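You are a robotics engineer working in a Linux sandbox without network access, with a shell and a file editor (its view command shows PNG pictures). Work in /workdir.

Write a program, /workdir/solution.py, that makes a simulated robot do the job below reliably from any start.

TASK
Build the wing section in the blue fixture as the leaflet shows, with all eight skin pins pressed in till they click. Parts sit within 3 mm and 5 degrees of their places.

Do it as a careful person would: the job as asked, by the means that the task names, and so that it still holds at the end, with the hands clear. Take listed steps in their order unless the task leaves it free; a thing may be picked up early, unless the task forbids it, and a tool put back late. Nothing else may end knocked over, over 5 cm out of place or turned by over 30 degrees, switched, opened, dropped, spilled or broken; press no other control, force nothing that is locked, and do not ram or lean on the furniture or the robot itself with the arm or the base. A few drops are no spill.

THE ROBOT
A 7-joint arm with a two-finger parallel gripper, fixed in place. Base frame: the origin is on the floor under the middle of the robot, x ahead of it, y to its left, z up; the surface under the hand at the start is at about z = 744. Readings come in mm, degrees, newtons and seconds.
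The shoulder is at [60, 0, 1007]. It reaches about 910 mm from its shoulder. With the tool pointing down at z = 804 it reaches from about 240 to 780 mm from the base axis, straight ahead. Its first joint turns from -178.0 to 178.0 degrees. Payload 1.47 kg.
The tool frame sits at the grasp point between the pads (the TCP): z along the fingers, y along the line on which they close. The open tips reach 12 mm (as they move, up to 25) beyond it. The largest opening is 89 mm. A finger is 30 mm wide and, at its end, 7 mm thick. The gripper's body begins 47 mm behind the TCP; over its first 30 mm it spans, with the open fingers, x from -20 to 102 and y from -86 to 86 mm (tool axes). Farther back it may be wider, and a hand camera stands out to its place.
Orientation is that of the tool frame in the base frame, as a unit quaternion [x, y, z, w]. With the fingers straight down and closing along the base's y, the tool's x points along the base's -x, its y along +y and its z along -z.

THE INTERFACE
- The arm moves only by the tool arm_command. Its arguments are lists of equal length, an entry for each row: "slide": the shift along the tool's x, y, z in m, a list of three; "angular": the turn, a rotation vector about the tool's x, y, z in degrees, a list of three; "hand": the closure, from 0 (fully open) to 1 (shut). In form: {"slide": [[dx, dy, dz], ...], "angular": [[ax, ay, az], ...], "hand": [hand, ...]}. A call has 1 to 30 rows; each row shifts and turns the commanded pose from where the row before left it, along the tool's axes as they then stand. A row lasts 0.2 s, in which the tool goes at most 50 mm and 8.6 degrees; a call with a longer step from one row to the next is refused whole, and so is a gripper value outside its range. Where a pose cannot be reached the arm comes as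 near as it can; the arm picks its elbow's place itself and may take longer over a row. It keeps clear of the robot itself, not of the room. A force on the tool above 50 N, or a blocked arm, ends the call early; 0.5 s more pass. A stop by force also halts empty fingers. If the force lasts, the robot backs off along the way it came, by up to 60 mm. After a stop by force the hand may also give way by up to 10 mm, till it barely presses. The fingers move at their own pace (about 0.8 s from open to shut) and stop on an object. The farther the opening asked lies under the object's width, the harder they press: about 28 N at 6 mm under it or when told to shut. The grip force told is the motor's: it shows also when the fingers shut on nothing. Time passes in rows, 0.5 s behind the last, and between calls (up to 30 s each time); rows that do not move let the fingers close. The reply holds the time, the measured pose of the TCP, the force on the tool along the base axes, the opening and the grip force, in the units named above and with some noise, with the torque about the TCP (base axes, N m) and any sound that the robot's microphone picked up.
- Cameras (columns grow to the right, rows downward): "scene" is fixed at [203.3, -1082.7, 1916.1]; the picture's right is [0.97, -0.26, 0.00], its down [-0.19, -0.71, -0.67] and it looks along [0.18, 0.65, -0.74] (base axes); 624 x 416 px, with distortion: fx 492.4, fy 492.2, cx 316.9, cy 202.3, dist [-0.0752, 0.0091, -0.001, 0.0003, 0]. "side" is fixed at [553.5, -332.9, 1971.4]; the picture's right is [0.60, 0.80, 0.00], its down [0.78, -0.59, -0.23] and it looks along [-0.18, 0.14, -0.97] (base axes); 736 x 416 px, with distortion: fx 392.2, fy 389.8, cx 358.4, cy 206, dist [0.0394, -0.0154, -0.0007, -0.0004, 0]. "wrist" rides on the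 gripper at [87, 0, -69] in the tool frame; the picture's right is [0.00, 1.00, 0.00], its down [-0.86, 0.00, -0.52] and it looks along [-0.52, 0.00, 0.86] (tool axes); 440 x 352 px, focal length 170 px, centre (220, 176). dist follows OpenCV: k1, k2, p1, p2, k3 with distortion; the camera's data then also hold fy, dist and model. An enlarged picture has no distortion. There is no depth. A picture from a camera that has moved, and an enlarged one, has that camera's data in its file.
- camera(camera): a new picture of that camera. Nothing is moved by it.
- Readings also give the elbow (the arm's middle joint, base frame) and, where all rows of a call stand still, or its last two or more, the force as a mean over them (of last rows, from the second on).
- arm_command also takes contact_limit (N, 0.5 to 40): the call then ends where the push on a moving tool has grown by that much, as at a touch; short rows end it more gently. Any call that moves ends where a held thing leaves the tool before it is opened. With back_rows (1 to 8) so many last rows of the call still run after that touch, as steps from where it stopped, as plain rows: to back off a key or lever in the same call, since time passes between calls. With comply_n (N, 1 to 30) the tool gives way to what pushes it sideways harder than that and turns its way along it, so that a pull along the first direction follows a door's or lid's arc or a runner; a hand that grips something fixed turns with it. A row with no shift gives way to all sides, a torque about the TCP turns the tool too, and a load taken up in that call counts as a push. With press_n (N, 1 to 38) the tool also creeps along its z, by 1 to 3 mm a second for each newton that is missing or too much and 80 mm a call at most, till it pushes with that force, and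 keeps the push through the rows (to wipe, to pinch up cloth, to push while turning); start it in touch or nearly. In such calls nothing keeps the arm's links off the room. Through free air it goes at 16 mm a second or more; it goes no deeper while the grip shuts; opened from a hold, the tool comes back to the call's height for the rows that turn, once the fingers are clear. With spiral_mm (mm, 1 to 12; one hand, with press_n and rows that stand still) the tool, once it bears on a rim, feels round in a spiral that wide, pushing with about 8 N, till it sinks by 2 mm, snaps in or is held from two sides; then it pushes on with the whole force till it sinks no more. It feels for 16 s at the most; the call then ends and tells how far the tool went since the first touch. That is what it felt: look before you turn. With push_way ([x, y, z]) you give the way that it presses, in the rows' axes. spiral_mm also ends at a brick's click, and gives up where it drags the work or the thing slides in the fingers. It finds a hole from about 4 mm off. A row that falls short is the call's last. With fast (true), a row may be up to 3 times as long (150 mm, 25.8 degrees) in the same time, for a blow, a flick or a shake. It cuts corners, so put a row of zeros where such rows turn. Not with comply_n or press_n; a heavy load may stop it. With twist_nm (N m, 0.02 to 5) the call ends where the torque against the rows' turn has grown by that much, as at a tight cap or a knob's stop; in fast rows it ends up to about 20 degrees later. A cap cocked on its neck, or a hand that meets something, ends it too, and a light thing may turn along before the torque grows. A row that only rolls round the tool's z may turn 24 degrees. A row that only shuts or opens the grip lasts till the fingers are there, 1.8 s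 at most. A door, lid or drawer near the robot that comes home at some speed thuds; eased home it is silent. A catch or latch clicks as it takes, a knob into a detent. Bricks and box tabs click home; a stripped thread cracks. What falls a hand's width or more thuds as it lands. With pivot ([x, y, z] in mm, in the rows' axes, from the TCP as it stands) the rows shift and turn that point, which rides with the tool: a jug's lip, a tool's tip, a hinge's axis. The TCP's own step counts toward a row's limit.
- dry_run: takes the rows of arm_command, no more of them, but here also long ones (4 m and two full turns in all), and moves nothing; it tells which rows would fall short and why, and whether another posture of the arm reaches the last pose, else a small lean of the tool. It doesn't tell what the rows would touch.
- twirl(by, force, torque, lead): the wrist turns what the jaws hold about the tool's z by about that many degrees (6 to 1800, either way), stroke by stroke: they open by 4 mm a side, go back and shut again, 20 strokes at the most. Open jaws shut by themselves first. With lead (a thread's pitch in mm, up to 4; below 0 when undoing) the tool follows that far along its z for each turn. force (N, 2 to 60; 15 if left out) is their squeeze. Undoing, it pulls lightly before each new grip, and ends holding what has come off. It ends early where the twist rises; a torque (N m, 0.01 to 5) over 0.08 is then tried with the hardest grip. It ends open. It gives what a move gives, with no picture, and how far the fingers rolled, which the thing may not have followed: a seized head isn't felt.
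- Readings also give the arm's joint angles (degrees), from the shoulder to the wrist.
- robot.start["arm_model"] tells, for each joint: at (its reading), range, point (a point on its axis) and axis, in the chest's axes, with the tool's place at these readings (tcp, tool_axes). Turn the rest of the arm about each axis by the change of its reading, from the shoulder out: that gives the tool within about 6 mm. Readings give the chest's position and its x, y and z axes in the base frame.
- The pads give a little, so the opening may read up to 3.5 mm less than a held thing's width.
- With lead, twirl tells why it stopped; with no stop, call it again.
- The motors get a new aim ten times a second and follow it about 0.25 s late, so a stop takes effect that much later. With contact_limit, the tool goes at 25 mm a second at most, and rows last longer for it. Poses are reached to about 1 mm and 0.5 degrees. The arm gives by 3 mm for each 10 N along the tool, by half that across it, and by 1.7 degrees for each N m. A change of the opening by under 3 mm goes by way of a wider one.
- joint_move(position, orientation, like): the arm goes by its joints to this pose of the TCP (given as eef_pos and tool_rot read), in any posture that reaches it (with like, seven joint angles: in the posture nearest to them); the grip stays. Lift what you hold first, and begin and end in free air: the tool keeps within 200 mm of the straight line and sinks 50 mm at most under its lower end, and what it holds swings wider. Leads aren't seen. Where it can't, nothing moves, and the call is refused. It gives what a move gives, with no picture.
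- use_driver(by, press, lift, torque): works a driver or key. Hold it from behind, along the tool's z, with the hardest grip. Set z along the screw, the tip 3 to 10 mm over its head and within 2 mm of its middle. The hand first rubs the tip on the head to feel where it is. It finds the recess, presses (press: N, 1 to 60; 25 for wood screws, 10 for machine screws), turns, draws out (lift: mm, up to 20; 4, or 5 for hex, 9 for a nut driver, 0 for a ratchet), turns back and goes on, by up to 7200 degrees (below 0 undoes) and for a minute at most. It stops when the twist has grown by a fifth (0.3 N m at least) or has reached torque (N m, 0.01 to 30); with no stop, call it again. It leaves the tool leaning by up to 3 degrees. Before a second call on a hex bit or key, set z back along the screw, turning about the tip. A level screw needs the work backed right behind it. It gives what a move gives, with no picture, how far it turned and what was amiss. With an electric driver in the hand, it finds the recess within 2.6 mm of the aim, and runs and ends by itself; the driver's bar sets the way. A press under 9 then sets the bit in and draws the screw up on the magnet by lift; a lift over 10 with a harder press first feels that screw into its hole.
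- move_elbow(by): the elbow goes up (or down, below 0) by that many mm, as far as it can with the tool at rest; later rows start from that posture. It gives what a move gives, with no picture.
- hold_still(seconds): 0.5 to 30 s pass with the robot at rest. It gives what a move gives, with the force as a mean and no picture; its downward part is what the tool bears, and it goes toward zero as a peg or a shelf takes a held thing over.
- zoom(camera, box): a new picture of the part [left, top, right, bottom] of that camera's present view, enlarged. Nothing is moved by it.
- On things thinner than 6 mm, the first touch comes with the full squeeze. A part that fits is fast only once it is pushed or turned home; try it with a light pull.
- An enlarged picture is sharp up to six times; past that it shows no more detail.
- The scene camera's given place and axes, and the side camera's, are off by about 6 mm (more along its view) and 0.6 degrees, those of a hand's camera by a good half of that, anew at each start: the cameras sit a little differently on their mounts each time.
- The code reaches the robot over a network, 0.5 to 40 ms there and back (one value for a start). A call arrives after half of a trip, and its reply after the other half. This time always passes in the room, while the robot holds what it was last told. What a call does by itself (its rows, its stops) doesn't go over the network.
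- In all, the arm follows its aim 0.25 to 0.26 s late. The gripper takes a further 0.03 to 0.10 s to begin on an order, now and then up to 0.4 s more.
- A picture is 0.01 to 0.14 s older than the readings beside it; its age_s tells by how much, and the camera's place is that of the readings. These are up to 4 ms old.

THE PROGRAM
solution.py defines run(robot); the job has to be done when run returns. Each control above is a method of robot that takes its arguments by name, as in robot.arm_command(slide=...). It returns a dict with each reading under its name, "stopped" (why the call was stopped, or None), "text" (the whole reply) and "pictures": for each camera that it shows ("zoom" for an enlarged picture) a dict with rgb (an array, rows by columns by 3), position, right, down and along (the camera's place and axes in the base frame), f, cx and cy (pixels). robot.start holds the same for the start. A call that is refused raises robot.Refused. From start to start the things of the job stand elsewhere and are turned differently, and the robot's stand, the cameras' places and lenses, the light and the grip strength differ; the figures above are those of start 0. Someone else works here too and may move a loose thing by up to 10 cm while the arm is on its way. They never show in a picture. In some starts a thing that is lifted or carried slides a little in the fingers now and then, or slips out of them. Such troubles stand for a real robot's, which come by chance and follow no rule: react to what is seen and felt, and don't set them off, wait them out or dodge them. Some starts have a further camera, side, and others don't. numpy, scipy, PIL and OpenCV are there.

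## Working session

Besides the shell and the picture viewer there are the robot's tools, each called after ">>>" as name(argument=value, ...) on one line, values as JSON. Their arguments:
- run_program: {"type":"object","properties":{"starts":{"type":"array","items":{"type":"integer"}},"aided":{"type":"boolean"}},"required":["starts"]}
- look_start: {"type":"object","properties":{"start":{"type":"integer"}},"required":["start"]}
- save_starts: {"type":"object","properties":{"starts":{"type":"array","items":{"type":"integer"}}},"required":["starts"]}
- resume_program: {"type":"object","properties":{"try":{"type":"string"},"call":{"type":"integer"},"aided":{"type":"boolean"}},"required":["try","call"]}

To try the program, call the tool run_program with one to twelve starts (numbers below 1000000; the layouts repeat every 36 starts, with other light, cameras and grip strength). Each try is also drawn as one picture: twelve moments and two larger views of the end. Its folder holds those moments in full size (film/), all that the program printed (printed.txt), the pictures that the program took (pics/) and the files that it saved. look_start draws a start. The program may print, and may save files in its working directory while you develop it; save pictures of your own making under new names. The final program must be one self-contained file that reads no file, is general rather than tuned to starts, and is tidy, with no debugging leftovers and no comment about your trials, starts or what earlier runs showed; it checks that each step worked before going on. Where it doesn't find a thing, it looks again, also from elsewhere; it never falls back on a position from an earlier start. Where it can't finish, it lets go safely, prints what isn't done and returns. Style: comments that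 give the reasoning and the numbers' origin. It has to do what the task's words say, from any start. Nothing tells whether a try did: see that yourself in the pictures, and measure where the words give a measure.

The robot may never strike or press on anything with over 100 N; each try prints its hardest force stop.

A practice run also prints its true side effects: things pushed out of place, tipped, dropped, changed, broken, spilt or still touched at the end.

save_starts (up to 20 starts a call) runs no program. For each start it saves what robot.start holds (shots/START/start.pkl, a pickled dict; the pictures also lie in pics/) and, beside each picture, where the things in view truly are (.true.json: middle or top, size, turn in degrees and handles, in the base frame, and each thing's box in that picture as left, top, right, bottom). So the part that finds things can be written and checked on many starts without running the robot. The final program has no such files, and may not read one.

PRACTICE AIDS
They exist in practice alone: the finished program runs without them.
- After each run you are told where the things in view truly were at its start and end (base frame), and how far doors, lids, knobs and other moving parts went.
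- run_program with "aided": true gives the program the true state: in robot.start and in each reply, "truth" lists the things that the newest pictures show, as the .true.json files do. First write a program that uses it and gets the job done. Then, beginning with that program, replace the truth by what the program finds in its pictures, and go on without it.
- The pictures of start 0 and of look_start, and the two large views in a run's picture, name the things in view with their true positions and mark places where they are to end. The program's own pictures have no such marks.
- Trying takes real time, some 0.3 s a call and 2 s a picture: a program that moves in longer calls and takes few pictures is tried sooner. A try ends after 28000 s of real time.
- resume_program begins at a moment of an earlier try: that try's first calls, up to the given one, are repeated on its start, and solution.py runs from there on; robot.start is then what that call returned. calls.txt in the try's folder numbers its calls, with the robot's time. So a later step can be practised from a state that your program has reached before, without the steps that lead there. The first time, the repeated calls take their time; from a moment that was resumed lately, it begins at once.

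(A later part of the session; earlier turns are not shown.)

View /workdir/pics/s1.png

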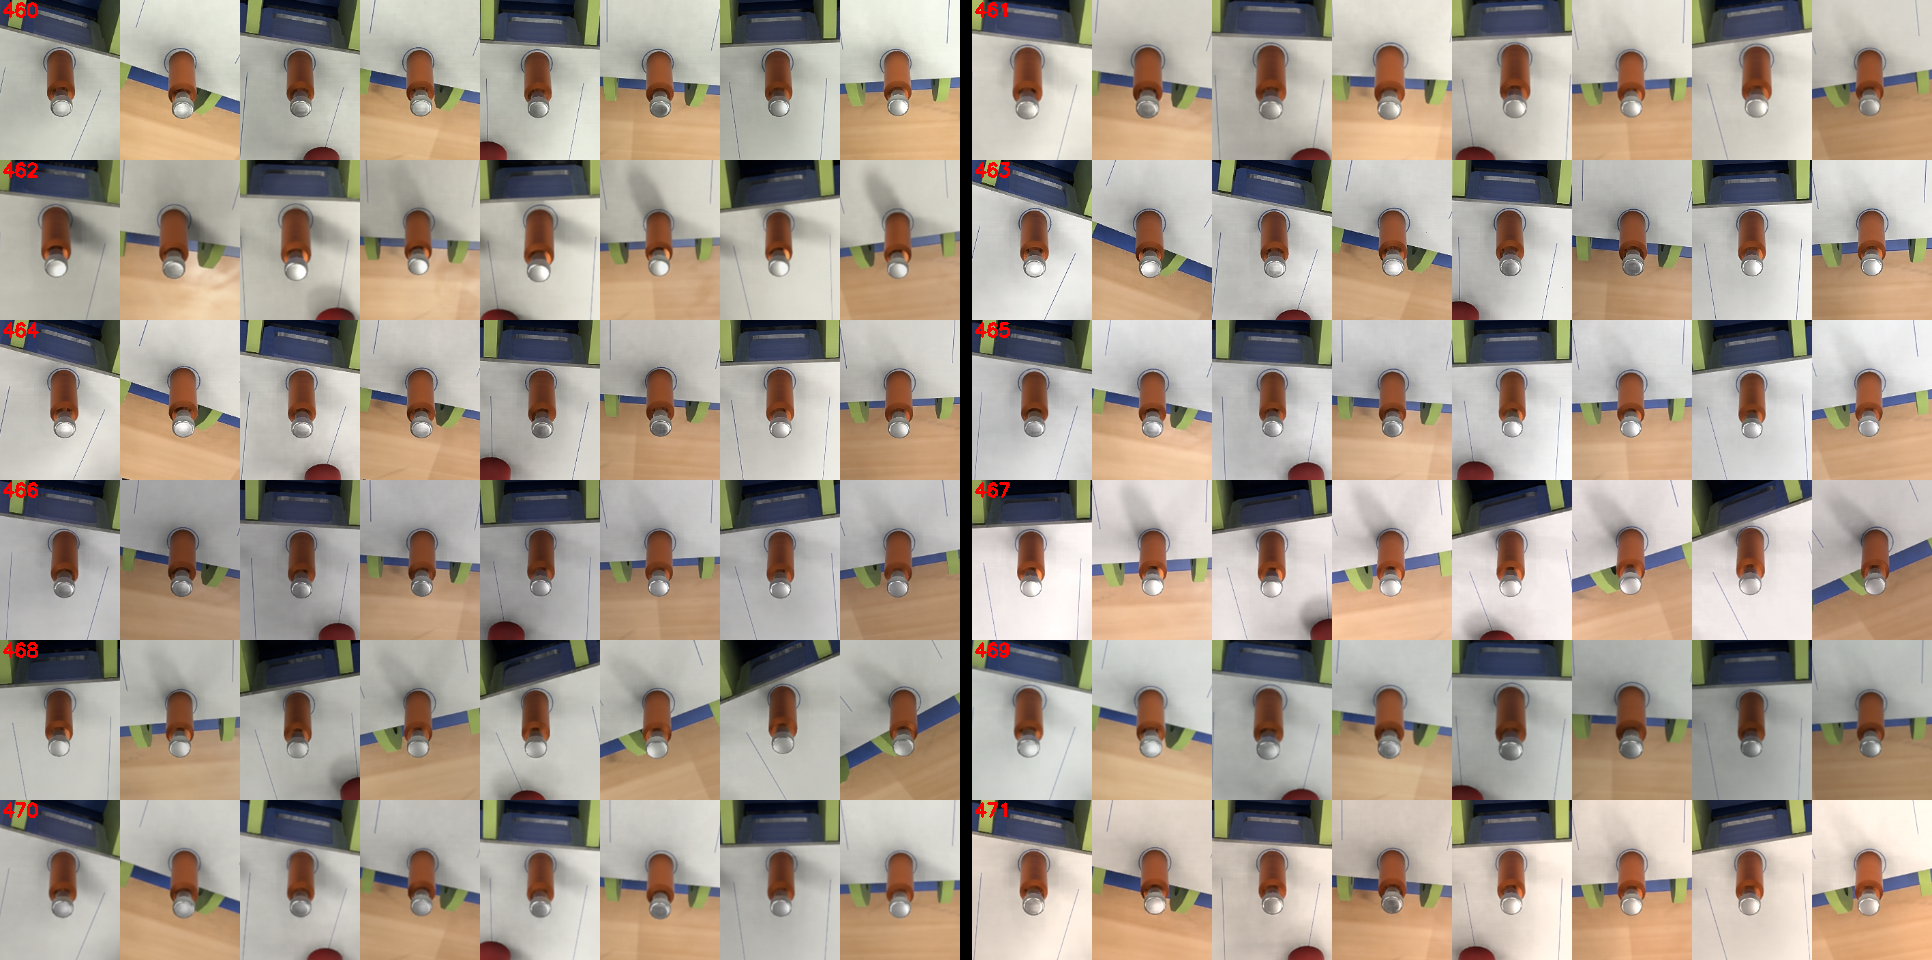

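View /workdir/runs/041_start465/film.png

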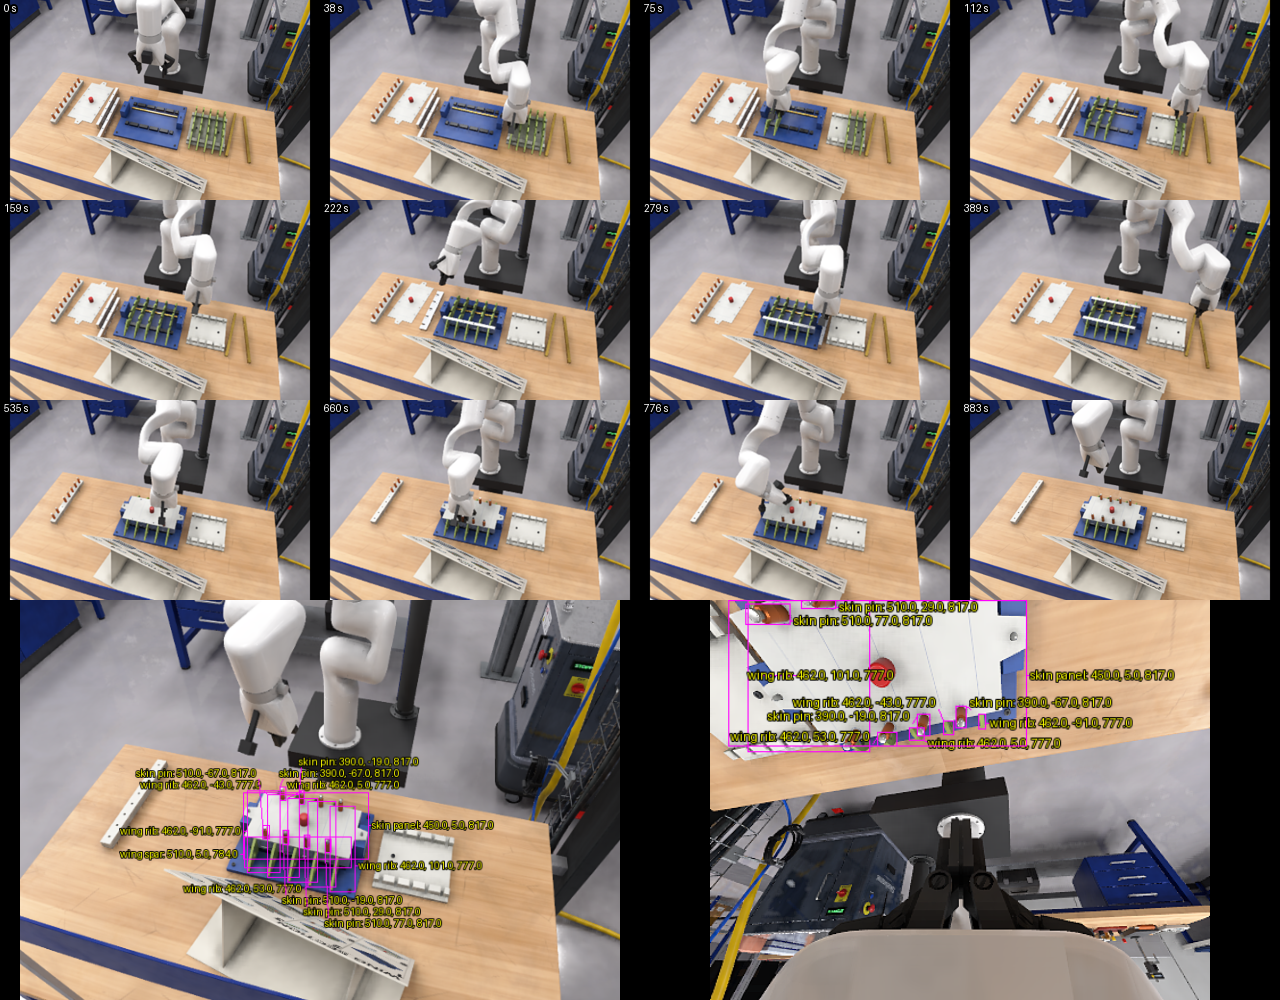

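```bash
cd /workdir && grep -n -i "snapped" src/40_arm.py; head -c 600 runs/041_start465/calls.txt; echo; for d in runs/041_*; do echo $d $(grep -c -i -E "click|snap" $d/calls.txt) $(grep -c -i thud $d/calls.txt); done
```

```text
29:        self.snapped = False  # set when the microphone picks up a pin's snap
38:        self.snapped |= any(line.startswith("heard") and ("snap" in line or "click" in line) for line in self.text.split("\n"))
1 1.7 s arm_command
2 5.3 s joint_move
3 5.4 s camera
4 8.1 s joint_move
5 8.1 s camera
6 8.1 s zoom
7 10.3 s joint_move
8 10.3 s camera
9 10.4 s zoom
10 12.3 s joint_move
11 12.4 s camera
12 12.4 s zoom
13 14.0 s joint_move
14 14.0 s camera
15 14.0 s zoom
16 18.2 s joint_move
17 18.2 s zoom
18 20.7 s joint_move
19 20.8 s zoom
20 24.5 s joint_move
21 24.6 s zoom
22 26.9 s joint_move
23 27.0 s zoom
24 32.5 s joint_move
25 33.6 s arm_command
26 33.7 s zoom
27 34.8 s arm_command
28 37.8 s arm_command
29 38.9 s arm_command
30 39.0 s zoom
31 40.3 s arm_command
32 41.4 s arm_command
33 43.8 s joint_
runs/041_start460 0 0
runs/041_start461 0 0
runs/041_start462 0 0
runs/041_start463 0 0
runs/041_start464 0 0
runs/041_start465 0 0
runs/041_start466 0 0
runs/041_start467 0 0
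runs/041_start468 0 0
runs/041_start469 0 0
runs/041_start470 0 0
runs/041_start471 0 0
```

>>> run_program(starts=[472,473,474,475,476,477,478,479,480,481,482,483])

```text
start 472: the program ran to its end; ended at 542 s after 411 calls; force stops 0; side effects: none; picture: runs/042_start472/film.png
truly, at the start (base frame, mm): wing rib middle [116.0, 665.0, 773.0], turned -45.0 degrees; wing rib middle [140.0, 641.0, 773.0], turned -45.0 degrees; wing rib middle [165.0, 617.0, 773.0], turned -45.0 degrees; wing rib middle [189.0, 593.0, 773.0], turned -45.0 degrees; wing rib middle [213.0, 569.0, 773.0], turned -45.0 degrees; wing spar middle [494.0, 324.0, 758.0], turned 42.0 degrees; stringer middle [-2.0, 748.0, 746.0], turned -129.0 degrees; wing spar middle [484.0, 235.0, 758.0], turned 38.0 degrees; stringer middle [37.0, 685.0, 746.0], turned 32.0 degrees; skin panel middle [578.0, 159.0, 754.0], turned 47.0 degrees; skin pin middle [584.0, 15.0, 771.0], turned 45.0 degrees; skin pin middle [610.0, 41.0, 771.0], turned 45.0 degrees; skin pin middle [635.0, 66.0, 771.0], turned 45.0 degrees; skin pin middle [660.0, 92.0, 771.0], turned 45.0 degrees; skin pin middle [686.0, 117.0, 771.0], turned 45.0 degrees; skin pin middle [711.0, 143.0, 771.0], turned 45.0 degrees
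truly, at the end (base frame, mm): wing rib middle [291.0, 504.0, 777.0], turned -45.0 degrees; wing rib middle [325.0, 470.0, 777.0], turned -45.0 degrees; wing rib middle [359.0, 436.0, 777.0], turned -45.0 degrees; wing rib middle [393.0, 402.0, 777.0], turned -45.0 degrees; wing rib middle [427.0, 369.0, 777.0], turned -45.0 degrees; wing spar middle [308.0, 385.0, 784.0], turned 135.0 degrees; stringer middle [336.0, 413.0, 796.0], turned 135.0 degrees; wing spar middle [392.0, 470.0, 784.0], turned 135.0 degrees; stringer middle [364.0, 442.0, 796.0], turned 135.0 degrees; skin panel middle [350.0, 427.0, 817.0], turned 135.0 degrees; skin pin middle [443.0, 420.0, 817.0], turned 90.0 degrees; skin pin middle [325.0, 368.0, 817.0], turned 45.0 degrees; skin pin middle [409.0, 453.0, 817.0], turned 45.0 degrees; skin pin middle [291.0, 402.0, 817.0], turned 46.0 degrees; skin pin middle [375.0, 487.0, 817.0], turned 45.0 degrees; skin pin middle [257.0, 436.0, 817.0], turned 45.0 degrees
The wing section is built and all eight pins are home.

start 473: the program ran to its end; ended at 574 s after 439 calls; force stops 0; side effects: none; picture: runs/042_start473/film.png
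truly, at the start (base frame, mm): wing rib middle [552.0, 388.0, 773.0], turned -90.0 degrees; wing rib middle [552.0, 354.0, 773.0], turned -90.0 degrees; wing rib middle [552.0, 320.0, 773.0], turned -90.0 degrees; wing rib middle [552.0, 286.0, 773.0], turned -90.0 degrees; wing rib middle [552.0, 252.0, 773.0], turned -90.0 degrees; wing spar middle [570.0, -141.0, 758.0], turned 0.0 degrees; stringer middle [548.0, 421.0, 746.0], turned 2.0 degrees; wing spar middle [494.0, -191.0, 758.0], turned -174.0 degrees; stringer middle [688.0, 507.0, 746.0], turned 176.0 degrees; skin panel middle [523.0, -304.0, 754.0], turned -1.0 degrees; skin pin middle [424.0, -402.0, 771.0], turned 0.0 degrees; skin pin middle [460.0, -402.0, 771.0], turned 0.0 degrees; skin pin middle [496.0, -402.0, 771.0], turned 0.0 degrees; skin pin middle [532.0, -402.0, 771.0], turned 0.0 degrees; skin pin middle [568.0, -402.0, 771.0], turned 0.0 degrees; skin pin middle [604.0, -402.0, 771.0], turned 0.0 degrees
truly, at the end (base frame, mm): wing rib middle [563.0, 151.0, 777.0], turned -90.0 degrees; wing rib middle [563.0, 103.0, 777.0], turned -90.0 degrees; wing rib middle [563.0, 55.0, 777.0], turned -90.0 degrees; wing rib middle [563.0, 7.0, 777.0], turned -90.0 degrees; wing rib middle [562.0, -41.0, 777.0], turned -90.0 degrees; wing spar middle [490.0, 55.0, 784.0], turned 90.0 degrees; stringer middle [530.0, 55.0, 796.0], turned -90.0 degrees; wing spar middle [610.0, 55.0, 784.0], turned -90.0 degrees; stringer middle [570.0, 55.0, 796.0], turned 90.0 degrees; skin panel middle [550.0, 55.0, 817.0], turned 90.0 degrees; skin pin middle [610.0, 79.0, 817.0], turned 45.0 degrees; skin pin middle [611.0, 127.0, 817.0], turned 45.0 degrees; skin pin middle [490.0, 127.0, 817.0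], turned 45.0 degrees; skin pin middle [490.0, 79.0, 817.0], turned 45.0 degrees; skin pin middle [610.0, 31.0, 817.0], turned 45.0 degrees; skin pin middle [490.0, 31.0, 817.0], turned 45.0 degrees
The wing section is built and all eight pins are home.

start 474: the program ran to its end; ended at 602 s after 449 calls; force stops 0; side effects: none; picture: runs/042_start474/film.png
truly, at the start (base frame, mm): wing rib middle [502.0, 388.0, 773.0], turned -90.0 degrees; wing rib middle [502.0, 354.0, 773.0], turned -90.0 degrees; wing rib middle [502.0, 320.0, 773.0], turned -90.0 degrees; wing rib middle [502.0, 286.0, 773.0], turned -90.0 degrees; wing rib middle [502.0, 252.0, 773.0], turned -90.0 degrees; wing spar middle [448.0, -126.0, 758.0], turned -173.0 degrees; stringer middle [590.0, 430.0, 746.0], turned -1.0 degrees; wing spar middle [657.0, -46.0, 758.0], turned 88.0 degrees; stringer middle [513.0, 548.0, 746.0], turned 159.0 degrees; skin panel middle [496.0, -288.0, 754.0], turned -178.0 degrees; skin pin middle [374.0, -402.0, 771.0], turned 0.0 degrees; skin pin middle [410.0, -402.0, 771.0], turned 0.0 degrees; skin pin middle [446.0, -402.0, 771.0], turned 0.0 degrees; skin pin middle [482.0, -402.0, 771.0], turned 0.0 degrees; skin pin middle [518.0, -402.0, 771.0], turned 0.0 degrees; skin pin middle [554.0, -402.0, 771.0], turned 0.0 degrees
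truly, at the end (base frame, mm): wing rib middle [512.0, 151.0, 777.0], turned -90.0 degrees; wing rib middle [512.0, 103.0, 777.0], turned -90.0 degrees; wing rib middle [512.0, 55.0, 777.0], turned -90.0 degrees; wing rib middle [512.0, 7.0, 777.0], turned -90.0 degrees; wing rib middle [512.0, -41.0, 777.0], turned -90.0 degrees; wing spar middle [560.0, 55.0, 784.0], turned 90.0 degrees; stringer middle [519.0, 54.0, 796.0], turned 90.0 degrees; wing spar middle [440.0, 55.0, 784.0], turned -90.0 degrees; stringer middle [480.0, 55.0, 796.0], turned 90.0 degrees; skin panel middle [500.0, 55.0, 817.0], turned -90.0 degrees; skin pin middle [440.0, 31.0, 817.0], turned 45.0 degrees; skin pin middle [440.0, 79.0, 817.0], turned 45.0 degrees; skin pin middle [560.0, 127.0, 817.0], turned 45.0 degrees; skin pin middle [440.0, 127.0, 817.0], turned 45.0 degrees; skin pin middle [560.0, 79.0, 817.0], turned 45.0 degrees; skin pin middle [560.0, 31.0, 817.0], turned 45.0 degrees
Trying again: the spar slipped out of the fingers
The wing section is built and all eight pins are home.

start 475: the program ran to its end; ended at 560 s after 421 calls; force stops 0; side effects: none; picture: runs/042_start475/film.png
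truly, at the start (base frame, mm): wing rib middle [452.0, 388.0, 773.0], turned -90.0 degrees; wing rib middle [452.0, 354.0, 773.0], turned -90.0 degrees; wing rib middle [452.0, 320.0, 773.0], turned -90.0 degrees; wing rib middle [452.0, 286.0, 773.0], turned -90.0 degrees; wing rib middle [452.0, 252.0, 773.0], turned -90.0 degrees; wing spar middle [422.0, -127.0, 758.0], turned 7.0 degrees; stringer middle [443.0, 466.0, 746.0], turned 180.0 degrees; wing spar middle [453.0, -177.0, 758.0], turned 0.0 degrees; stringer middle [407.0, 545.0, 746.0], turned -172.0 degrees; skin panel middle [581.0, -277.0, 754.0], turned -177.0 degrees; skin pin middle [324.0, -402.0, 771.0], turned 0.0 degrees; skin pin middle [360.0, -402.0, 771.0], turned 0.0 degrees; skin pin middle [396.0, -402.0, 771.0], turned 0.0 degrees; skin pin middle [432.0, -402.0, 771.0], turned 0.0 degrees; skin pin middle [468.0, -402.0, 771.0], turned 0.0 degrees; skin pin middle [504.0, -402.0, 771.0], turned 0.0 degrees
truly, at the end (base frame, mm): wing rib middle [462.0, 151.0, 777.0], turned -90.0 degrees; wing rib middle [462.0, 103.0, 777.0], turned -90.0 degrees; wing rib middle [462.0, 55.0, 777.0], turned -90.0 degrees; wing rib middle [462.0, 7.0, 777.0], turned -90.0 degrees; wing rib middle [462.0, -41.0, 777.0], turned -90.0 degrees; wing spar middle [390.0, 55.0, 784.0], turned -90.0 degrees; stringer middle [430.0, 55.0, 796.0], turned -90.0 degrees; wing spar middle [510.0, 55.0, 784.0], turned 90.0 degrees; stringer middle [470.0, 55.0, 796.0], turned -90.0 degrees; skin panel middle [450.0, 55.0, 817.0], turned -90.0 degrees; skin pin middle [390.0, -17.0, 817.0], turned 45.0 degrees; skin pin middle [510.0, -17.0, 817.0], turned 45.0 degrees; skin pin middle [510.0, 31.0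, 817.0], turned 45.0 degrees; skin pin middle [390.0, 127.0, 817.0], turned 45.0 degrees; skin pin middle [510.0, 127.0, 817.0], turned 45.0 degrees; skin pin middle [510.0, 79.0, 817.0], turned 45.0 degrees
The wing section is built and all eight pins are home.

start 476: the program ran to its end; ended at 541 s after 414 calls; force stops 0; side effects: none; picture: runs/042_start476/film.png
truly, at the start (base frame, mm): wing rib middle [402.0, 288.0, 773.0], turned -90.0 degrees; wing rib middle [402.0, 254.0, 773.0], turned -90.0 degrees; wing rib middle [402.0, 220.0, 773.0], turned -90.0 degrees; wing rib middle [402.0, 186.0, 773.0], turned -90.0 degrees; wing rib middle [402.0, 152.0, 773.0], turned -90.0 degrees; wing spar middle [444.0, -225.0, 758.0], turned -4.0 degrees; stringer middle [577.0, 332.0, 746.0], turned -3.0 degrees; wing spar middle [719.0, -468.0, 758.0], turned -88.0 degrees; stringer middle [391.0, 445.0, 746.0], turned 13.0 degrees; skin panel middle [389.0, -353.0, 754.0], turned -5.0 degrees; skin pin middle [274.0, -502.0, 771.0], turned 0.0 degrees; skin pin middle [310.0, -502.0, 771.0], turned 0.0 degrees; skin pin middle [346.0, -502.0, 771.0], turned 0.0 degrees; skin pin middle [382.0, -502.0, 771.0], turned 0.0 degrees; skin pin middle [418.0, -502.0, 771.0], turned 0.0 degrees; skin pin middle [454.0, -502.0, 771.0], turned 0.0 degrees
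truly, at the end (base frame, mm): wing rib middle [412.0, 51.0, 777.0], turned -90.0 degrees; wing rib middle [412.0, 3.0, 777.0], turned -90.0 degrees; wing rib middle [412.0, -45.0, 777.0], turned -90.0 degrees; wing rib middle [412.0, -93.0, 777.0], turned -90.0 degrees; wing rib middle [412.0, -141.0, 777.0], turned -90.0 degrees; wing spar middle [460.0, -45.0, 784.0], turned -90.0 degrees; stringer middle [420.0, -45.0, 796.0], turned -90.0 degrees; wing spar middle [340.0, -45.0, 784.0], turned 90.0 degrees; stringer middle [380.0, -45.0, 796.0], turned -90.0 degrees; skin panel middle [400.0, -45.0, 817.0], turned -90.0 degrees; skin pin middle [340.0, -117.0, 817.0], turned 0.0 degrees; skin pin middle [460.0, -117.0, 817.0], turned 45.0 degrees; skin pin middle [340.0, -69.0, 817.0], turned 45.0 degrees; skin pin middle [460.0, -69.0, 817.0], turned 45.0 degrees; skin pin middle [340.0, -21.0, 817.0], turned 45.0 degrees; skin pin middle [460.0, -21.0, 817.0], turned 45.0 degrees
The wing section is built and all eight pins are home.

start 477: the program ran to its end; ended at 552 s after 417 calls; force stops 0; side effects: none; picture: runs/042_start477/film.png
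truly, at the start (base frame, mm): wing rib middle [452.0, 388.0, 773.0], turned -90.0 degrees; wing rib middle [452.0, 354.0, 773.0], turned -90.0 degrees; wing rib middle [452.0, 320.0, 773.0], turned -90.0 degrees; wing rib middle [452.0, 286.0, 773.0], turned -90.0 degrees; wing rib middle [452.0, 252.0, 773.0], turned -90.0 degrees; wing spar middle [463.0, -116.0, 758.0], turned 3.0 degrees; stringer middle [454.0, 539.0, 746.0], turned 2.0 degrees; wing spar middle [504.0, -166.0, 758.0], turned -1.0 degrees; stringer middle [465.0, 467.0, 746.0], turned -15.0 degrees; skin panel middle [482.0, -292.0, 754.0], turned 5.0 degrees; skin pin middle [324.0, -402.0, 771.0], turned 0.0 degrees; skin pin middle [360.0, -402.0, 771.0], turned 0.0 degrees; skin pin middle [396.0, -402.0, 771.0], turned 0.0 degrees; skin pin middle [432.0, -402.0, 771.0], turned 0.0 degrees; skin pin middle [468.0, -402.0, 771.0], turned 0.0 degrees; skin pin middle [504.0, -402.0, 771.0], turned 0.0 degrees
truly, at the end (base frame, mm): wing rib middle [462.0, 151.0, 777.0], turned -90.0 degrees; wing rib middle [462.0, 103.0, 777.0], turned -90.0 degrees; wing rib middle [462.0, 55.0, 777.0], turned -90.0 degrees; wing rib middle [462.0, 7.0, 777.0], turned -90.0 degrees; wing rib middle [462.0, -41.0, 777.0], turned -90.0 degrees; wing spar middle [389.0, 55.0, 784.0], turned 90.0 degrees; stringer middle [470.0, 55.0, 796.0], turned 90.0 degrees; wing spar middle [510.0, 55.0, 784.0], turned 90.0 degrees; stringer middle [430.0, 56.0, 796.0], turned 90.0 degrees; skin panel middle [450.0, 55.0, 817.0], turned 90.0 degrees; skin pin middle [389.0, -17.0, 816.0], turned 45.0 degrees; skin pin middle [510.0, -17.0, 817.0], turned 45.0 degrees; skin pin middle [510.0, 31.0, 817.0],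 turned 45.0 degrees; skin pin middle [389.0, 127.0, 817.0], turned 45.0 degrees; skin pin middle [510.0, 127.0, 817.0], turned 46.0 degrees; skin pin middle [510.0, 79.0, 817.0], turned 45.0 degrees
The wing section is built and all eight pins are home.

start 478: the program ran to its end; ended at 596 s after 451 calls; force stops 0; side effects: none; picture: runs/042_start478/film.png
truly, at the start (base frame, mm): wing rib middle [452.0, 438.0, 773.0], turned -90.0 degrees; wing rib middle [452.0, 404.0, 773.0], turned -90.0 degrees; wing rib middle [452.0, 370.0, 773.0], turned -90.0 degrees; wing rib middle [452.0, 336.0, 773.0], turned -90.0 degrees; wing rib middle [452.0, 302.0, 773.0], turned -90.0 degrees; wing spar middle [423.0, -96.0, 758.0], turned 1.0 degrees; stringer middle [487.0, 521.0, 746.0], turned 3.0 degrees; wing spar middle [600.0, 15.0, 758.0], turned -91.0 degrees; stringer middle [476.0, 635.0, 746.0], turned -174.0 degrees; skin panel middle [422.0, -242.0, 754.0], turned -1.0 degrees; skin pin middle [324.0, -352.0, 771.0], turned 0.0 degrees; skin pin middle [360.0, -352.0, 771.0], turned 0.0 degrees; skin pin middle [396.0, -352.0, 771.0], turned 0.0 degrees; skin pin middle [432.0, -352.0, 771.0], turned 0.0 degrees; skin pin middle [468.0, -352.0, 771.0], turned 0.0 degrees; skin pin middle [504.0, -352.0, 771.0], turned 0.0 degrees
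truly, at the end (base frame, mm): wing rib middle [462.0, 153.0, 777.0], turned -90.0 degrees; wing rib middle [462.0, 105.0, 777.0], turned -90.0 degrees; wing rib middle [463.0, 201.0, 777.0], turned -90.0 degrees; wing rib middle [463.0, 57.0, 777.0], turned -90.0 degrees; wing rib middle [463.0, 9.0, 777.0], turned -90.0 degrees; wing spar middle [510.0, 105.0, 784.0], turned 90.0 degrees; stringer middle [470.0, 105.0, 796.0], turned 90.0 degrees; wing spar middle [390.0, 105.0, 784.0], turned -90.0 degrees; stringer middle [430.0, 106.0, 796.0], turned 90.0 degrees; skin panel middle [450.0, 105.0, 817.0], turned 90.0 degrees; skin pin middle [390.0, 81.0, 817.0], turned 45.0 degrees; skin pin middle [390.0, 129.0, 816.0], turned 45.0 degrees; skin pin middle [510.0, 177.0, 817.0], turned 45.0 degrees; skin pin middle [390.0, 177.0, 817.0], turned 91.0 degrees; skin pin middle [510.0, 129.0, 817.0], turned 45.0 degrees; skin pin middle [510.0, 81.0, 817.0], turned 45.0 degrees
Trying again: the rib slipped out of the fingers
The wing section is built and all eight pins are home.

start 479: the program ran to its end; ended at 543 s after 408 calls; force stops 0; side effects: none; picture: runs/042_start479/film.png
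truly, at the start (base frame, mm): wing rib middle [187.0, 524.0, 773.0], turned -45.0 degrees; wing rib middle [211.0, 500.0, 773.0], turned -45.0 degrees; wing rib middle [235.0, 476.0, 773.0], turned -45.0 degrees; wing rib middle [259.0, 451.0, 773.0], turned -45.0 degrees; wing rib middle [283.0, 427.0, 773.0], turned -45.0 degrees; wing spar middle [563.0, 181.0, 758.0], turned 51.0 degrees; stringer middle [84.0, 606.0, 746.0], turned -135.0 degrees; wing spar middle [558.0, 98.0, 758.0], turned 43.0 degrees; stringer middle [201.0, 655.0, 746.0], turned 52.0 degrees; skin panel middle [664.0, 47.0, 754.0], turned 41.0 degrees; skin pin middle [655.0, -126.0, 771.0], turned 45.0 degrees; skin pin middle [680.0, -100.0, 771.0], turned 45.0 degrees; skin pin middle [706.0, -75.0, 771.0], turned 45.0 degrees; skin pin middle [731.0, -49.0, 771.0], turned 45.0 degrees; skin pin middle [757.0, -24.0, 771.0], turned 45.0 degrees; skin pin middle [782.0, 1.0, 771.0], turned 45.0 degrees
truly, at the end (base frame, mm): wing rib middle [362.0, 363.0, 777.0], turned -45.0 degrees; wing rib middle [396.0, 329.0, 777.0], turned -45.0 degrees; wing rib middle [430.0, 295.0, 777.0], turned -45.0 degrees; wing rib middle [464.0, 261.0, 777.0], turned -45.0 degrees; wing rib middle [498.0, 227.0, 777.0], turned -45.0 degrees; wing spar middle [378.0, 244.0, 784.0], turned -45.0 degrees; stringer middle [407.0, 272.0, 796.0], turned 135.0 degrees; wing spar middle [463.0, 329.0, 784.0], turned -45.0 degrees; stringer middle [435.0, 300.0, 796.0], turned -45.0 degrees; skin panel middle [420.0, 286.0, 817.0], turned -45.0 degrees; skin pin middle [480.0, 312.0, 817.0], turned 90.0 degrees; skin pin middle [361.0, 261.0, 817.0], turned 45.0 degrees; skin pin middle [446.0, 346.0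, 817.0], turned 45.0 degrees; skin pin middle [327.0, 295.0, 817.0], turned 45.0 degrees; skin pin middle [412.0, 380.0, 817.0], turned 45.0 degrees; skin pin middle [395.0, 227.0, 817.0], turned 90.0 degrees
The wing section is built and all eight pins are home.

start 480: the program ran to its end; ended at 550 s after 414 calls; force stops 0; side effects: none; picture: runs/042_start480/film.png
truly, at the start (base frame, mm): wing rib middle [116.0, 594.0, 773.0], turned -45.0 degrees; wing rib middle [140.0, 570.0, 773.0], turned -45.0 degrees; wing rib middle [165.0, 546.0, 773.0], turned -45.0 degrees; wing rib middle [189.0, 522.0, 773.0], turned -45.0 degrees; wing rib middle [213.0, 498.0, 773.0], turned -45.0 degrees; wing spar middle [497.0, 253.0, 758.0], turned 37.0 degrees; stringer middle [91.0, 645.0, 746.0], turned 50.0 degrees; wing spar middle [489.0, 173.0, 758.0], turned 43.0 degrees; stringer middle [-5.0, 668.0, 746.0], turned -152.0 degrees; skin panel middle [627.0, 123.0, 754.0], turned 47.0 degrees; skin pin middle [584.0, -55.0, 771.0], turned 45.0 degrees; skin pin middle [610.0, -30.0, 771.0], turned 45.0 degrees; skin pin middle [635.0, -4.0, 771.0], turned 45.0 degrees; skin pin middle [660.0, 21.0, 771.0], turned 45.0 degrees; skin pin middle [686.0, 47.0, 771.0], turned 45.0 degrees; skin pin middle [711.0, 72.0, 771.0], turned 45.0 degrees
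truly, at the end (base frame, mm): wing rib middle [291.0, 434.0, 777.0], turned -45.0 degrees; wing rib middle [325.0, 400.0, 777.0], turned -45.0 degrees; wing rib middle [359.0, 366.0, 777.0], turned -45.0 degrees; wing rib middle [393.0, 332.0, 777.0], turned -45.0 degrees; wing rib middle [427.0, 298.0, 777.0], turned -45.0 degrees; wing spar middle [393.0, 400.0, 784.0], turned 135.0 degrees; stringer middle [365.0, 371.0, 796.0], turned 135.0 degrees; wing spar middle [308.0, 315.0, 784.0], turned 135.0 degrees; stringer middle [337.0, 343.0, 796.0], turned -45.0 degrees; skin panel middle [350.0, 357.0, 817.0], turned 135.0 degrees; skin pin middle [444.0, 349.0, 817.0], turned 90.0 degrees; skin pin middle [325.0, 298.0, 817.0], turned 45.0 degrees; skin pin middle [410.0, 383.0, 817.0], turned 45.0 degrees; skin pin middle [291.0, 332.0, 817.0], turned 46.0 degrees; skin pin middle [376.0, 417.0, 817.0], turned 45.0 degrees; skin pin middle [257.0, 366.0, 817.0], turned 45.0 degrees
The wing section is built and all eight pins are home.

start 481: the program ran to its end; ended at 651 s after 506 calls; force stops 1, the hardest at 50 N; side effects: none; picture: runs/042_start481/film.png
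truly, at the start (base frame, mm): wing rib middle [502.0, 438.0, 773.0], turned -90.0 degrees; wing rib middle [502.0, 404.0, 773.0], turned -90.0 degrees; wing rib middle [502.0, 370.0, 773.0], turned -90.0 degrees; wing rib middle [502.0, 336.0, 773.0], turned -90.0 degrees; wing rib middle [502.0, 302.0, 773.0], turned -90.0 degrees; wing spar middle [560.0, -74.0, 758.0], turned 12.0 degrees; stringer middle [486.0, 484.0, 746.0], turned 0.0 degrees; wing spar middle [500.0, -129.0, 758.0], turned 0.0 degrees; stringer middle [438.0, 565.0, 746.0], turned 154.0 degrees; skin panel middle [522.0, -239.0, 754.0], turned 4.0 degrees; skin pin middle [374.0, -352.0, 771.0], turned 0.0 degrees; skin pin middle [410.0, -352.0, 771.0], turned 0.0 degrees; skin pin middle [446.0, -352.0, 771.0], turned 0.0 degrees; skin pin middle [482.0, -352.0, 771.0], turned 0.0 degrees; skin pin middle [518.0, -352.0, 771.0], turned 0.0 degrees; skin pin middle [554.0, -352.0, 771.0], turned 0.0 degrees
truly, at the end (base frame, mm): wing rib middle [513.0, 201.0, 777.0], turned -90.0 degrees; wing rib middle [513.0, 153.0, 777.0], turned -90.0 degrees; wing rib middle [513.0, 105.0, 777.0], turned -90.0 degrees; wing rib middle [513.0, 57.0, 777.0], turned -90.0 degrees; wing rib middle [513.0, 9.0, 777.0], turned -90.0 degrees; wing spar middle [440.0, 104.0, 784.0], turned 90.0 degrees; stringer middle [520.0, 105.0, 796.0], turned 90.0 degrees; wing spar middle [560.0, 105.0, 784.0], turned 90.0 degrees; stringer middle [480.0, 105.0, 796.0], turned -90.0 degrees; skin panel middle [500.0, 105.0, 817.0], turned 90.0 degrees; skin pin middle [560.0, 129.0, 817.0], turned 45.0 degrees; skin pin middle [560.0, 177.0, 817.0], turned 45.0 degrees; skin pin middle [440.0, 176.0, 817.0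], turned 90.0 degrees; skin pin middle [440.0, 128.0, 817.0], turned 45.0 degrees; skin pin middle [560.0, 81.0, 817.0], turned 121.0 degrees; skin pin middle [440.0, 81.0, 817.0], turned 45.0 degrees
Trying again: stopped on the way: stopped in row 9: the held thing left the tool; the commanded pose is now the measured one
Trying again: stopped on the way: the held thing left the tool; the commanded pose is now the measured one
The wing section is built and all eight pins are home.

start 482: the program ran to its end; ended at 549 s after 409 calls; force stops 0; side effects: none; picture: runs/042_start482/film.png
truly, at the start (base frame, mm): wing rib middle [185.0, 593.0, 773.0], turned -45.0 degrees; wing rib middle [211.0, 570.0, 773.0], turned -45.0 degrees; wing rib middle [235.0, 546.0, 773.0], turned -45.0 degrees; wing rib middle [259.0, 522.0, 773.0], turned -45.0 degrees; wing rib middle [283.0, 498.0, 773.0], turned -45.0 degrees; wing spar middle [524.0, 225.0, 758.0], turned -141.0 degrees; stringer middle [130.0, 613.0, 746.0], turned 49.0 degrees; wing spar middle [600.0, 226.0, 758.0], turned 43.0 degrees; stringer middle [111.0, 700.0, 746.0], turned 63.0 degrees; skin panel middle [673.0, 120.0, 754.0], turned 52.0 degrees; skin pin middle [655.0, -55.0, 771.0], turned 45.0 degrees; skin pin middle [680.0, -30.0, 771.0], turned 45.0 degrees; skin pin middle [706.0, -4.0, 771.0], turned 45.0 degrees; skin pin middle [731.0, 21.0, 771.0], turned 45.0 degrees; skin pin middle [757.0, 47.0, 771.0], turned 45.0 degrees; skin pin middle [782.0, 72.0, 771.0], turned 45.0 degrees
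truly, at the end (base frame, mm): wing rib middle [362.0, 434.0, 777.0], turned -45.0 degrees; wing rib middle [396.0, 400.0, 777.0], turned -45.0 degrees; wing rib middle [430.0, 366.0, 777.0], turned -45.0 degrees; wing rib middle [464.0, 332.0, 777.0], turned -45.0 degrees; wing rib middle [498.0, 298.0, 777.0], turned -45.0 degrees; wing spar middle [379.0, 315.0, 784.0], turned -45.0 degrees; stringer middle [435.0, 372.0, 796.0], turned -45.0 degrees; wing spar middle [463.0, 400.0, 784.0], turned -45.0 degrees; stringer middle [407.0, 343.0, 796.0], turned 135.0 degrees; skin panel middle [420.0, 357.0, 817.0], turned -45.0 degrees; skin pin middle [362.0, 332.0, 817.0], turned 90.0 degrees; skin pin middle [446.0, 417.0, 817.0], turned 45.0 degrees; skin pin middle [328.0, 366.0, 817.0], turned 45.0 degrees; skin pin middle [413.0, 451.0, 817.0], turned 45.0 degrees; skin pin middle [480.0, 383.0, 817.0], turned 90.0 degrees; skin pin middle [396.0, 298.0, 817.0], turned 90.0 degrees
The wing section is built and all eight pins are home.

start 483: the program ran to its end; ended at 708 s after 536 calls; force stops 0; side effects: none; picture: runs/042_start483/film.png
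truly, at the start (base frame, mm): wing rib middle [452.0, 338.0, 773.0], turned -90.0 degrees; wing rib middle [452.0, 304.0, 773.0], turned -90.0 degrees; wing rib middle [452.0, 270.0, 773.0], turned -90.0 degrees; wing rib middle [452.0, 236.0, 773.0], turned -90.0 degrees; wing rib middle [452.0, 202.0, 773.0], turned -90.0 degrees; wing spar middle [432.0, -177.0, 758.0], turned -1.0 degrees; stringer middle [495.0, 412.0, 746.0], turned 17.0 degrees; wing spar middle [480.0, -239.0, 758.0], turned -6.0 degrees; stringer middle [477.0, 516.0, 746.0], turned -159.0 degrees; skin panel middle [439.0, -358.0, 754.0], turned 0.0 degrees; skin pin middle [324.0, -452.0, 771.0], turned 0.0 degrees; skin pin middle [360.0, -452.0, 771.0], turned 0.0 degrees; skin pin middle [396.0, -452.0, 771.0], turned 0.0 degrees; skin pin middle [432.0, -452.0, 771.0], turned 0.0 degrees; skin pin middle [468.0, -452.0, 771.0], turned 0.0 degrees; skin pin middle [504.0, -452.0, 771.0], turned 0.0 degrees
truly, at the end (base frame, mm): wing rib middle [463.0, 101.0, 777.0], turned -90.0 degrees; wing rib middle [463.0, 53.0, 777.0], turned -90.0 degrees; wing rib middle [463.0, 5.0, 777.0], turned -90.0 degrees; wing rib middle [463.0, -43.0, 777.0], turned -90.0 degrees; wing rib middle [463.0, -91.0, 777.0], turned -90.0 degrees; wing spar middle [390.0, 5.0, 784.0], turned 90.0 degrees; stringer middle [471.0, 5.0, 796.0], turned 90.0 degrees; wing spar middle [510.0, 4.0, 784.0], turned 90.0 degrees; stringer middle [430.0, 4.0, 796.0], turned -90.0 degrees; skin panel middle [450.0, 5.0, 817.0], turned 90.0 degrees; skin pin middle [390.0, -67.0, 817.0], turned 45.0 degrees; skin pin middle [510.0, -68.0, 817.0], turned 45.0 degrees; skin pin middle [390.0, -19.0, 817.0],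 turned 45.0 degrees; skin pin middle [510.0, -20.0, 817.0], turned 45.0 degrees; skin pin middle [510.0, 28.0, 817.0], turned 45.0 degrees; skin pin middle [510.0, 76.0, 817.0], turned 45.0 degrees
Trying again: stopped on the way: the held thing left the tool; the commanded pose is now the measured one
The wing section is built and all eight pins are home.
```

```bash
cd /workdir && export OMP_NUM_THREADS=1 OPENBLAS_NUM_THREADS=1 && python3 dev/w6.py 042; cp pics/s1.png pics/pins042.png; cat src/40_arm.py; ls runs/042_start481/film; grep -v -E "^[0-9]+ [0-9.]+ s (arm_command|joint_move|zoom|camera)$" runs/042_start481/calls.txt | head; ls runs/042_start481/pics | wc -l; ls runs/042_start481/pics | tail -5; cat $(ls runs/042_start481/pics/*.json | tail -1)
```

```text
# ---------------------------------------------------------------- the arm

FULL_GAP = 88.7  # what the open fingers read
PAD_GIVE = 3.5  # the opening may read this much under a held thing's width
SHORT = "out of reach"  # the reply's words for a row that fell short


class Setback(Exception):
    """A step went wrong in a way that a fresh look and another try may put right."""


class Arm:
    """The robot's controls in terms of poses.

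    The commanded pose (aim) is tracked apart from the measured one: the joints stop up to 0.7 mm to
    either side of it, and feeding that back would only add the errors up.
    """

    def __init__(self, robot):
        self.robot = robot
        start, model = robot.start, robot.start["arm_model"]
        chest = pose(start["chest position"], np.array(start["chest axes"], float).T)
        self.zero, self.limits = np.array(model["at"]), np.array(model["range"])
        self.pivots, self.axes = apply(chest, model["point"]), unit(np.array(model["axis"]) @ chest[:3, :3].T)
        self.home = chest @ pose(model["tcp"], Rotation.from_matrix(np.array(model["tool_axes"]).T).as_matrix())
        self.stretch = norm(self.pivots[3] - self.pivots[1]) + norm(self.pivots[5] - self.pivots[3])  # shoulder to wrist
        wrist = apply(inv(self.home), self.pivots[5])
        self.wrist_back, self.wrist_aside = -wrist[2], norm(wrist[:2])
        self.snapped = False  # set when the microphone picks up a pin's snap
        self.note(start)
        self.aim, self.closure = self.T, float(np.clip(1 - self.gap / FULL_GAP, 0, 1))

    def note(self, reply):
        self.T = pose(reply["eef_pos"], Rotation.from_quat(reply["tool_rot"]).as_matrix())
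        self.force, self.gap = np.array(reply["contact_force"]), reply["finger_gap"]
        self.joints, self.text = np.array(reply["joint angles"]), reply["text"]
        self.stopped = reply["stopped"] or (SHORT if SHORT in self.text else None)
        self.snapped |= any(line.startswith("heard") and ("snap" in line or "click" in line) for line in self.text.split("\n"))
        devnote(self, reply)  #DEV

    def forward(self, joints):
        """The tool's pose at these joint angles, with each joint's axis and a point on it."""
        turns = Rotation.from_rotvec(self.axes * (joints - self.zero)[:, None], degrees=True).as_matrix()
        T, axes, pivots = np.eye(4), [], []
        for R, axis, pivot in zip(turns, self.axes, self.pivots):
            axes.append(T[:3, :3] @ axis)
            pivots.append(apply(T, pivot))
            T = T @ pose(pivot - R @ pivot, R)
        return T @ self.home, np.array(axes), np.array(pivots)

    def outward(self, p):
        """The level direction from the first joint to this point."""
        return unit((p - self.pivots[0]) * (1, 1, 0))

    def posture(self, T):
        """Joint angles for a pose with the elbow straight up (third joint at 0), or None if out of reach."""
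        azimuth = heading(self.outward(T[:3, 3]))
        q = np.array([azimuth, 0, 0, 80, 0, 80, azimuth - heading(T[:3, 1]) - 90])
        free = [0, 1, 3, 4, 5, 6]
        for _ in range(30):
            at, axes, pivots = self.forward(q)
            error = np.r_[T[:3, 3] - at[:3, 3], 200 * Rotation.from_matrix(T[:3, :3] @ at[:3, :3].T).as_rotvec()]
            if abs(error).max() < 0.5:
                q[6] = (q[6] + 180) % 360 - 180
                return q if self.limits[6, 0] + 6 < q[6] < self.limits[6, 1] - 6 else None
            J = np.c_[np.cross(axes, at[:3, 3] - pivots), 200 * axes].T[:, free]
            step = np.degrees(np.linalg.solve(J.T @ J + 100 * np.eye(6), J.T @ error))
            q[free] += step * min(1, 20 / abs(step).max())
            q[:6] = np.clip(q[:6], self.limits[:6, 0] + 3, self.limits[:6, 1] - 3)
        return None

    def stretches_to(self, T):
        """Within the arm's length with 12 mm to spare (the model is good to 6), and not folded up against the robot."""
        wrist = apply(T, (0, 0, -self.wrist_back)) - self.pivots[1]
        distance = np.hypot(wrist @ T[:3, 2], norm(wrist @ T[:3, :2]) - self.wrist_aside)
        return wrist @ self.outward(T[:3, 3]) > 170 and distance < self.stretch - 12

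    def reaches(self, T):
        return self.stretches_to(T) and self.posture(T) is not None

    def swing(self, T, q):
        """Go by the joints; this also brings the elbow back up and makes the aim exact again."""
        try:
            self.note(self.robot.joint_move(position=T[:3, 3].tolist(), like=q.tolist(),
                                            orientation=Rotation.from_matrix(T[:3, :3]).as_quat().tolist()))
        except self.robot.Refused:
            devlog('REFUSED', T[:3, 3])  #DEV
            self.move(T, contact_limit=15)  # the straight way, by touch
            return
        self.aim = self.T if self.stopped else T

    def move(self, T, step=25.0, **options):
        """Go in a straight line, `step` mm or 5 degrees a row. Tells whether it got there."""
        start, d = self.aim, offset(self.aim, T)
        if norm(d) < 0.01:
            return True
        n = max(1, int(np.ceil(max(norm(d[:3]) / step, norm(d[3:]) / 5))))
        slide = [(nudge(d * i / n)[:3, :3].T @ d[:3] / n / 1000).tolist() for i in range(n)]
        for i in range(0, n, 30):
            rows = slide[i:i + 30]
            self.note(self.robot.arm_command(slide=rows, angular=[(d[3:] / n).tolist()] * len(rows),
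                                             hand=[self.closure] * len(rows), **options))
            if self.stopped:
                break
        if not self.stopped:
            self.aim = T
        elif "row's line" in self.text:  # a touch that was asked for leaves the aim on the line
            line = T[:3, 3] - start[:3, 3]
            self.aim = start @ nudge(d * np.clip((self.T[:3, 3] - start[:3, 3]) @ line / max(line @ line, 1e-9), 0, 1))
        else:
            self.aim = self.T
        return not self.stopped

    def rise(self, dz, **options):
        return self.move(shift(z=dz) @ self.aim, **options)

    def fingers(self, gap, rows=1):
        """Set the opening, in so many steps; 0 grips with full force."""
        before, self.closure = self.closure, float(np.clip(1 - gap / FULL_GAP, 0, 1))
        if before != self.closure:
            steps = np.linspace(before, self.closure, max(rows, 1) + 1)[1:].tolist()
            self.note(self.robot.arm_command(slide=[[0, 0, 0]] * len(steps), angular=[[0, 0, 0]] * len(steps), hand=steps))

    def wait(self, seconds):  #DEV
        self.note(self.robot.hold_still(seconds=seconds))  #DEV
00_0s.png
01_24s.png
02_63s.png
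03_86s.png
04_126s.png
05_158s.png
06_219s.png
07_273s.png
08_376s.png
09_468s.png
10_613s.png
11_651s.png
272
550_zoom.png
552_zoom.json
552_zoom.png
555_zoom.json
555_zoom.png
{"position": [530.3, 40.0, 964.1], "right": [0.0823, -0.9966, 0.0035], "down": [-0.6902, -0.0544, 0.7216], "along": [-0.7189, -0.0618, -0.6923], "f": 527.8, "cx": 223.1, "cy": 310.8, "age_s": 0.039}
```

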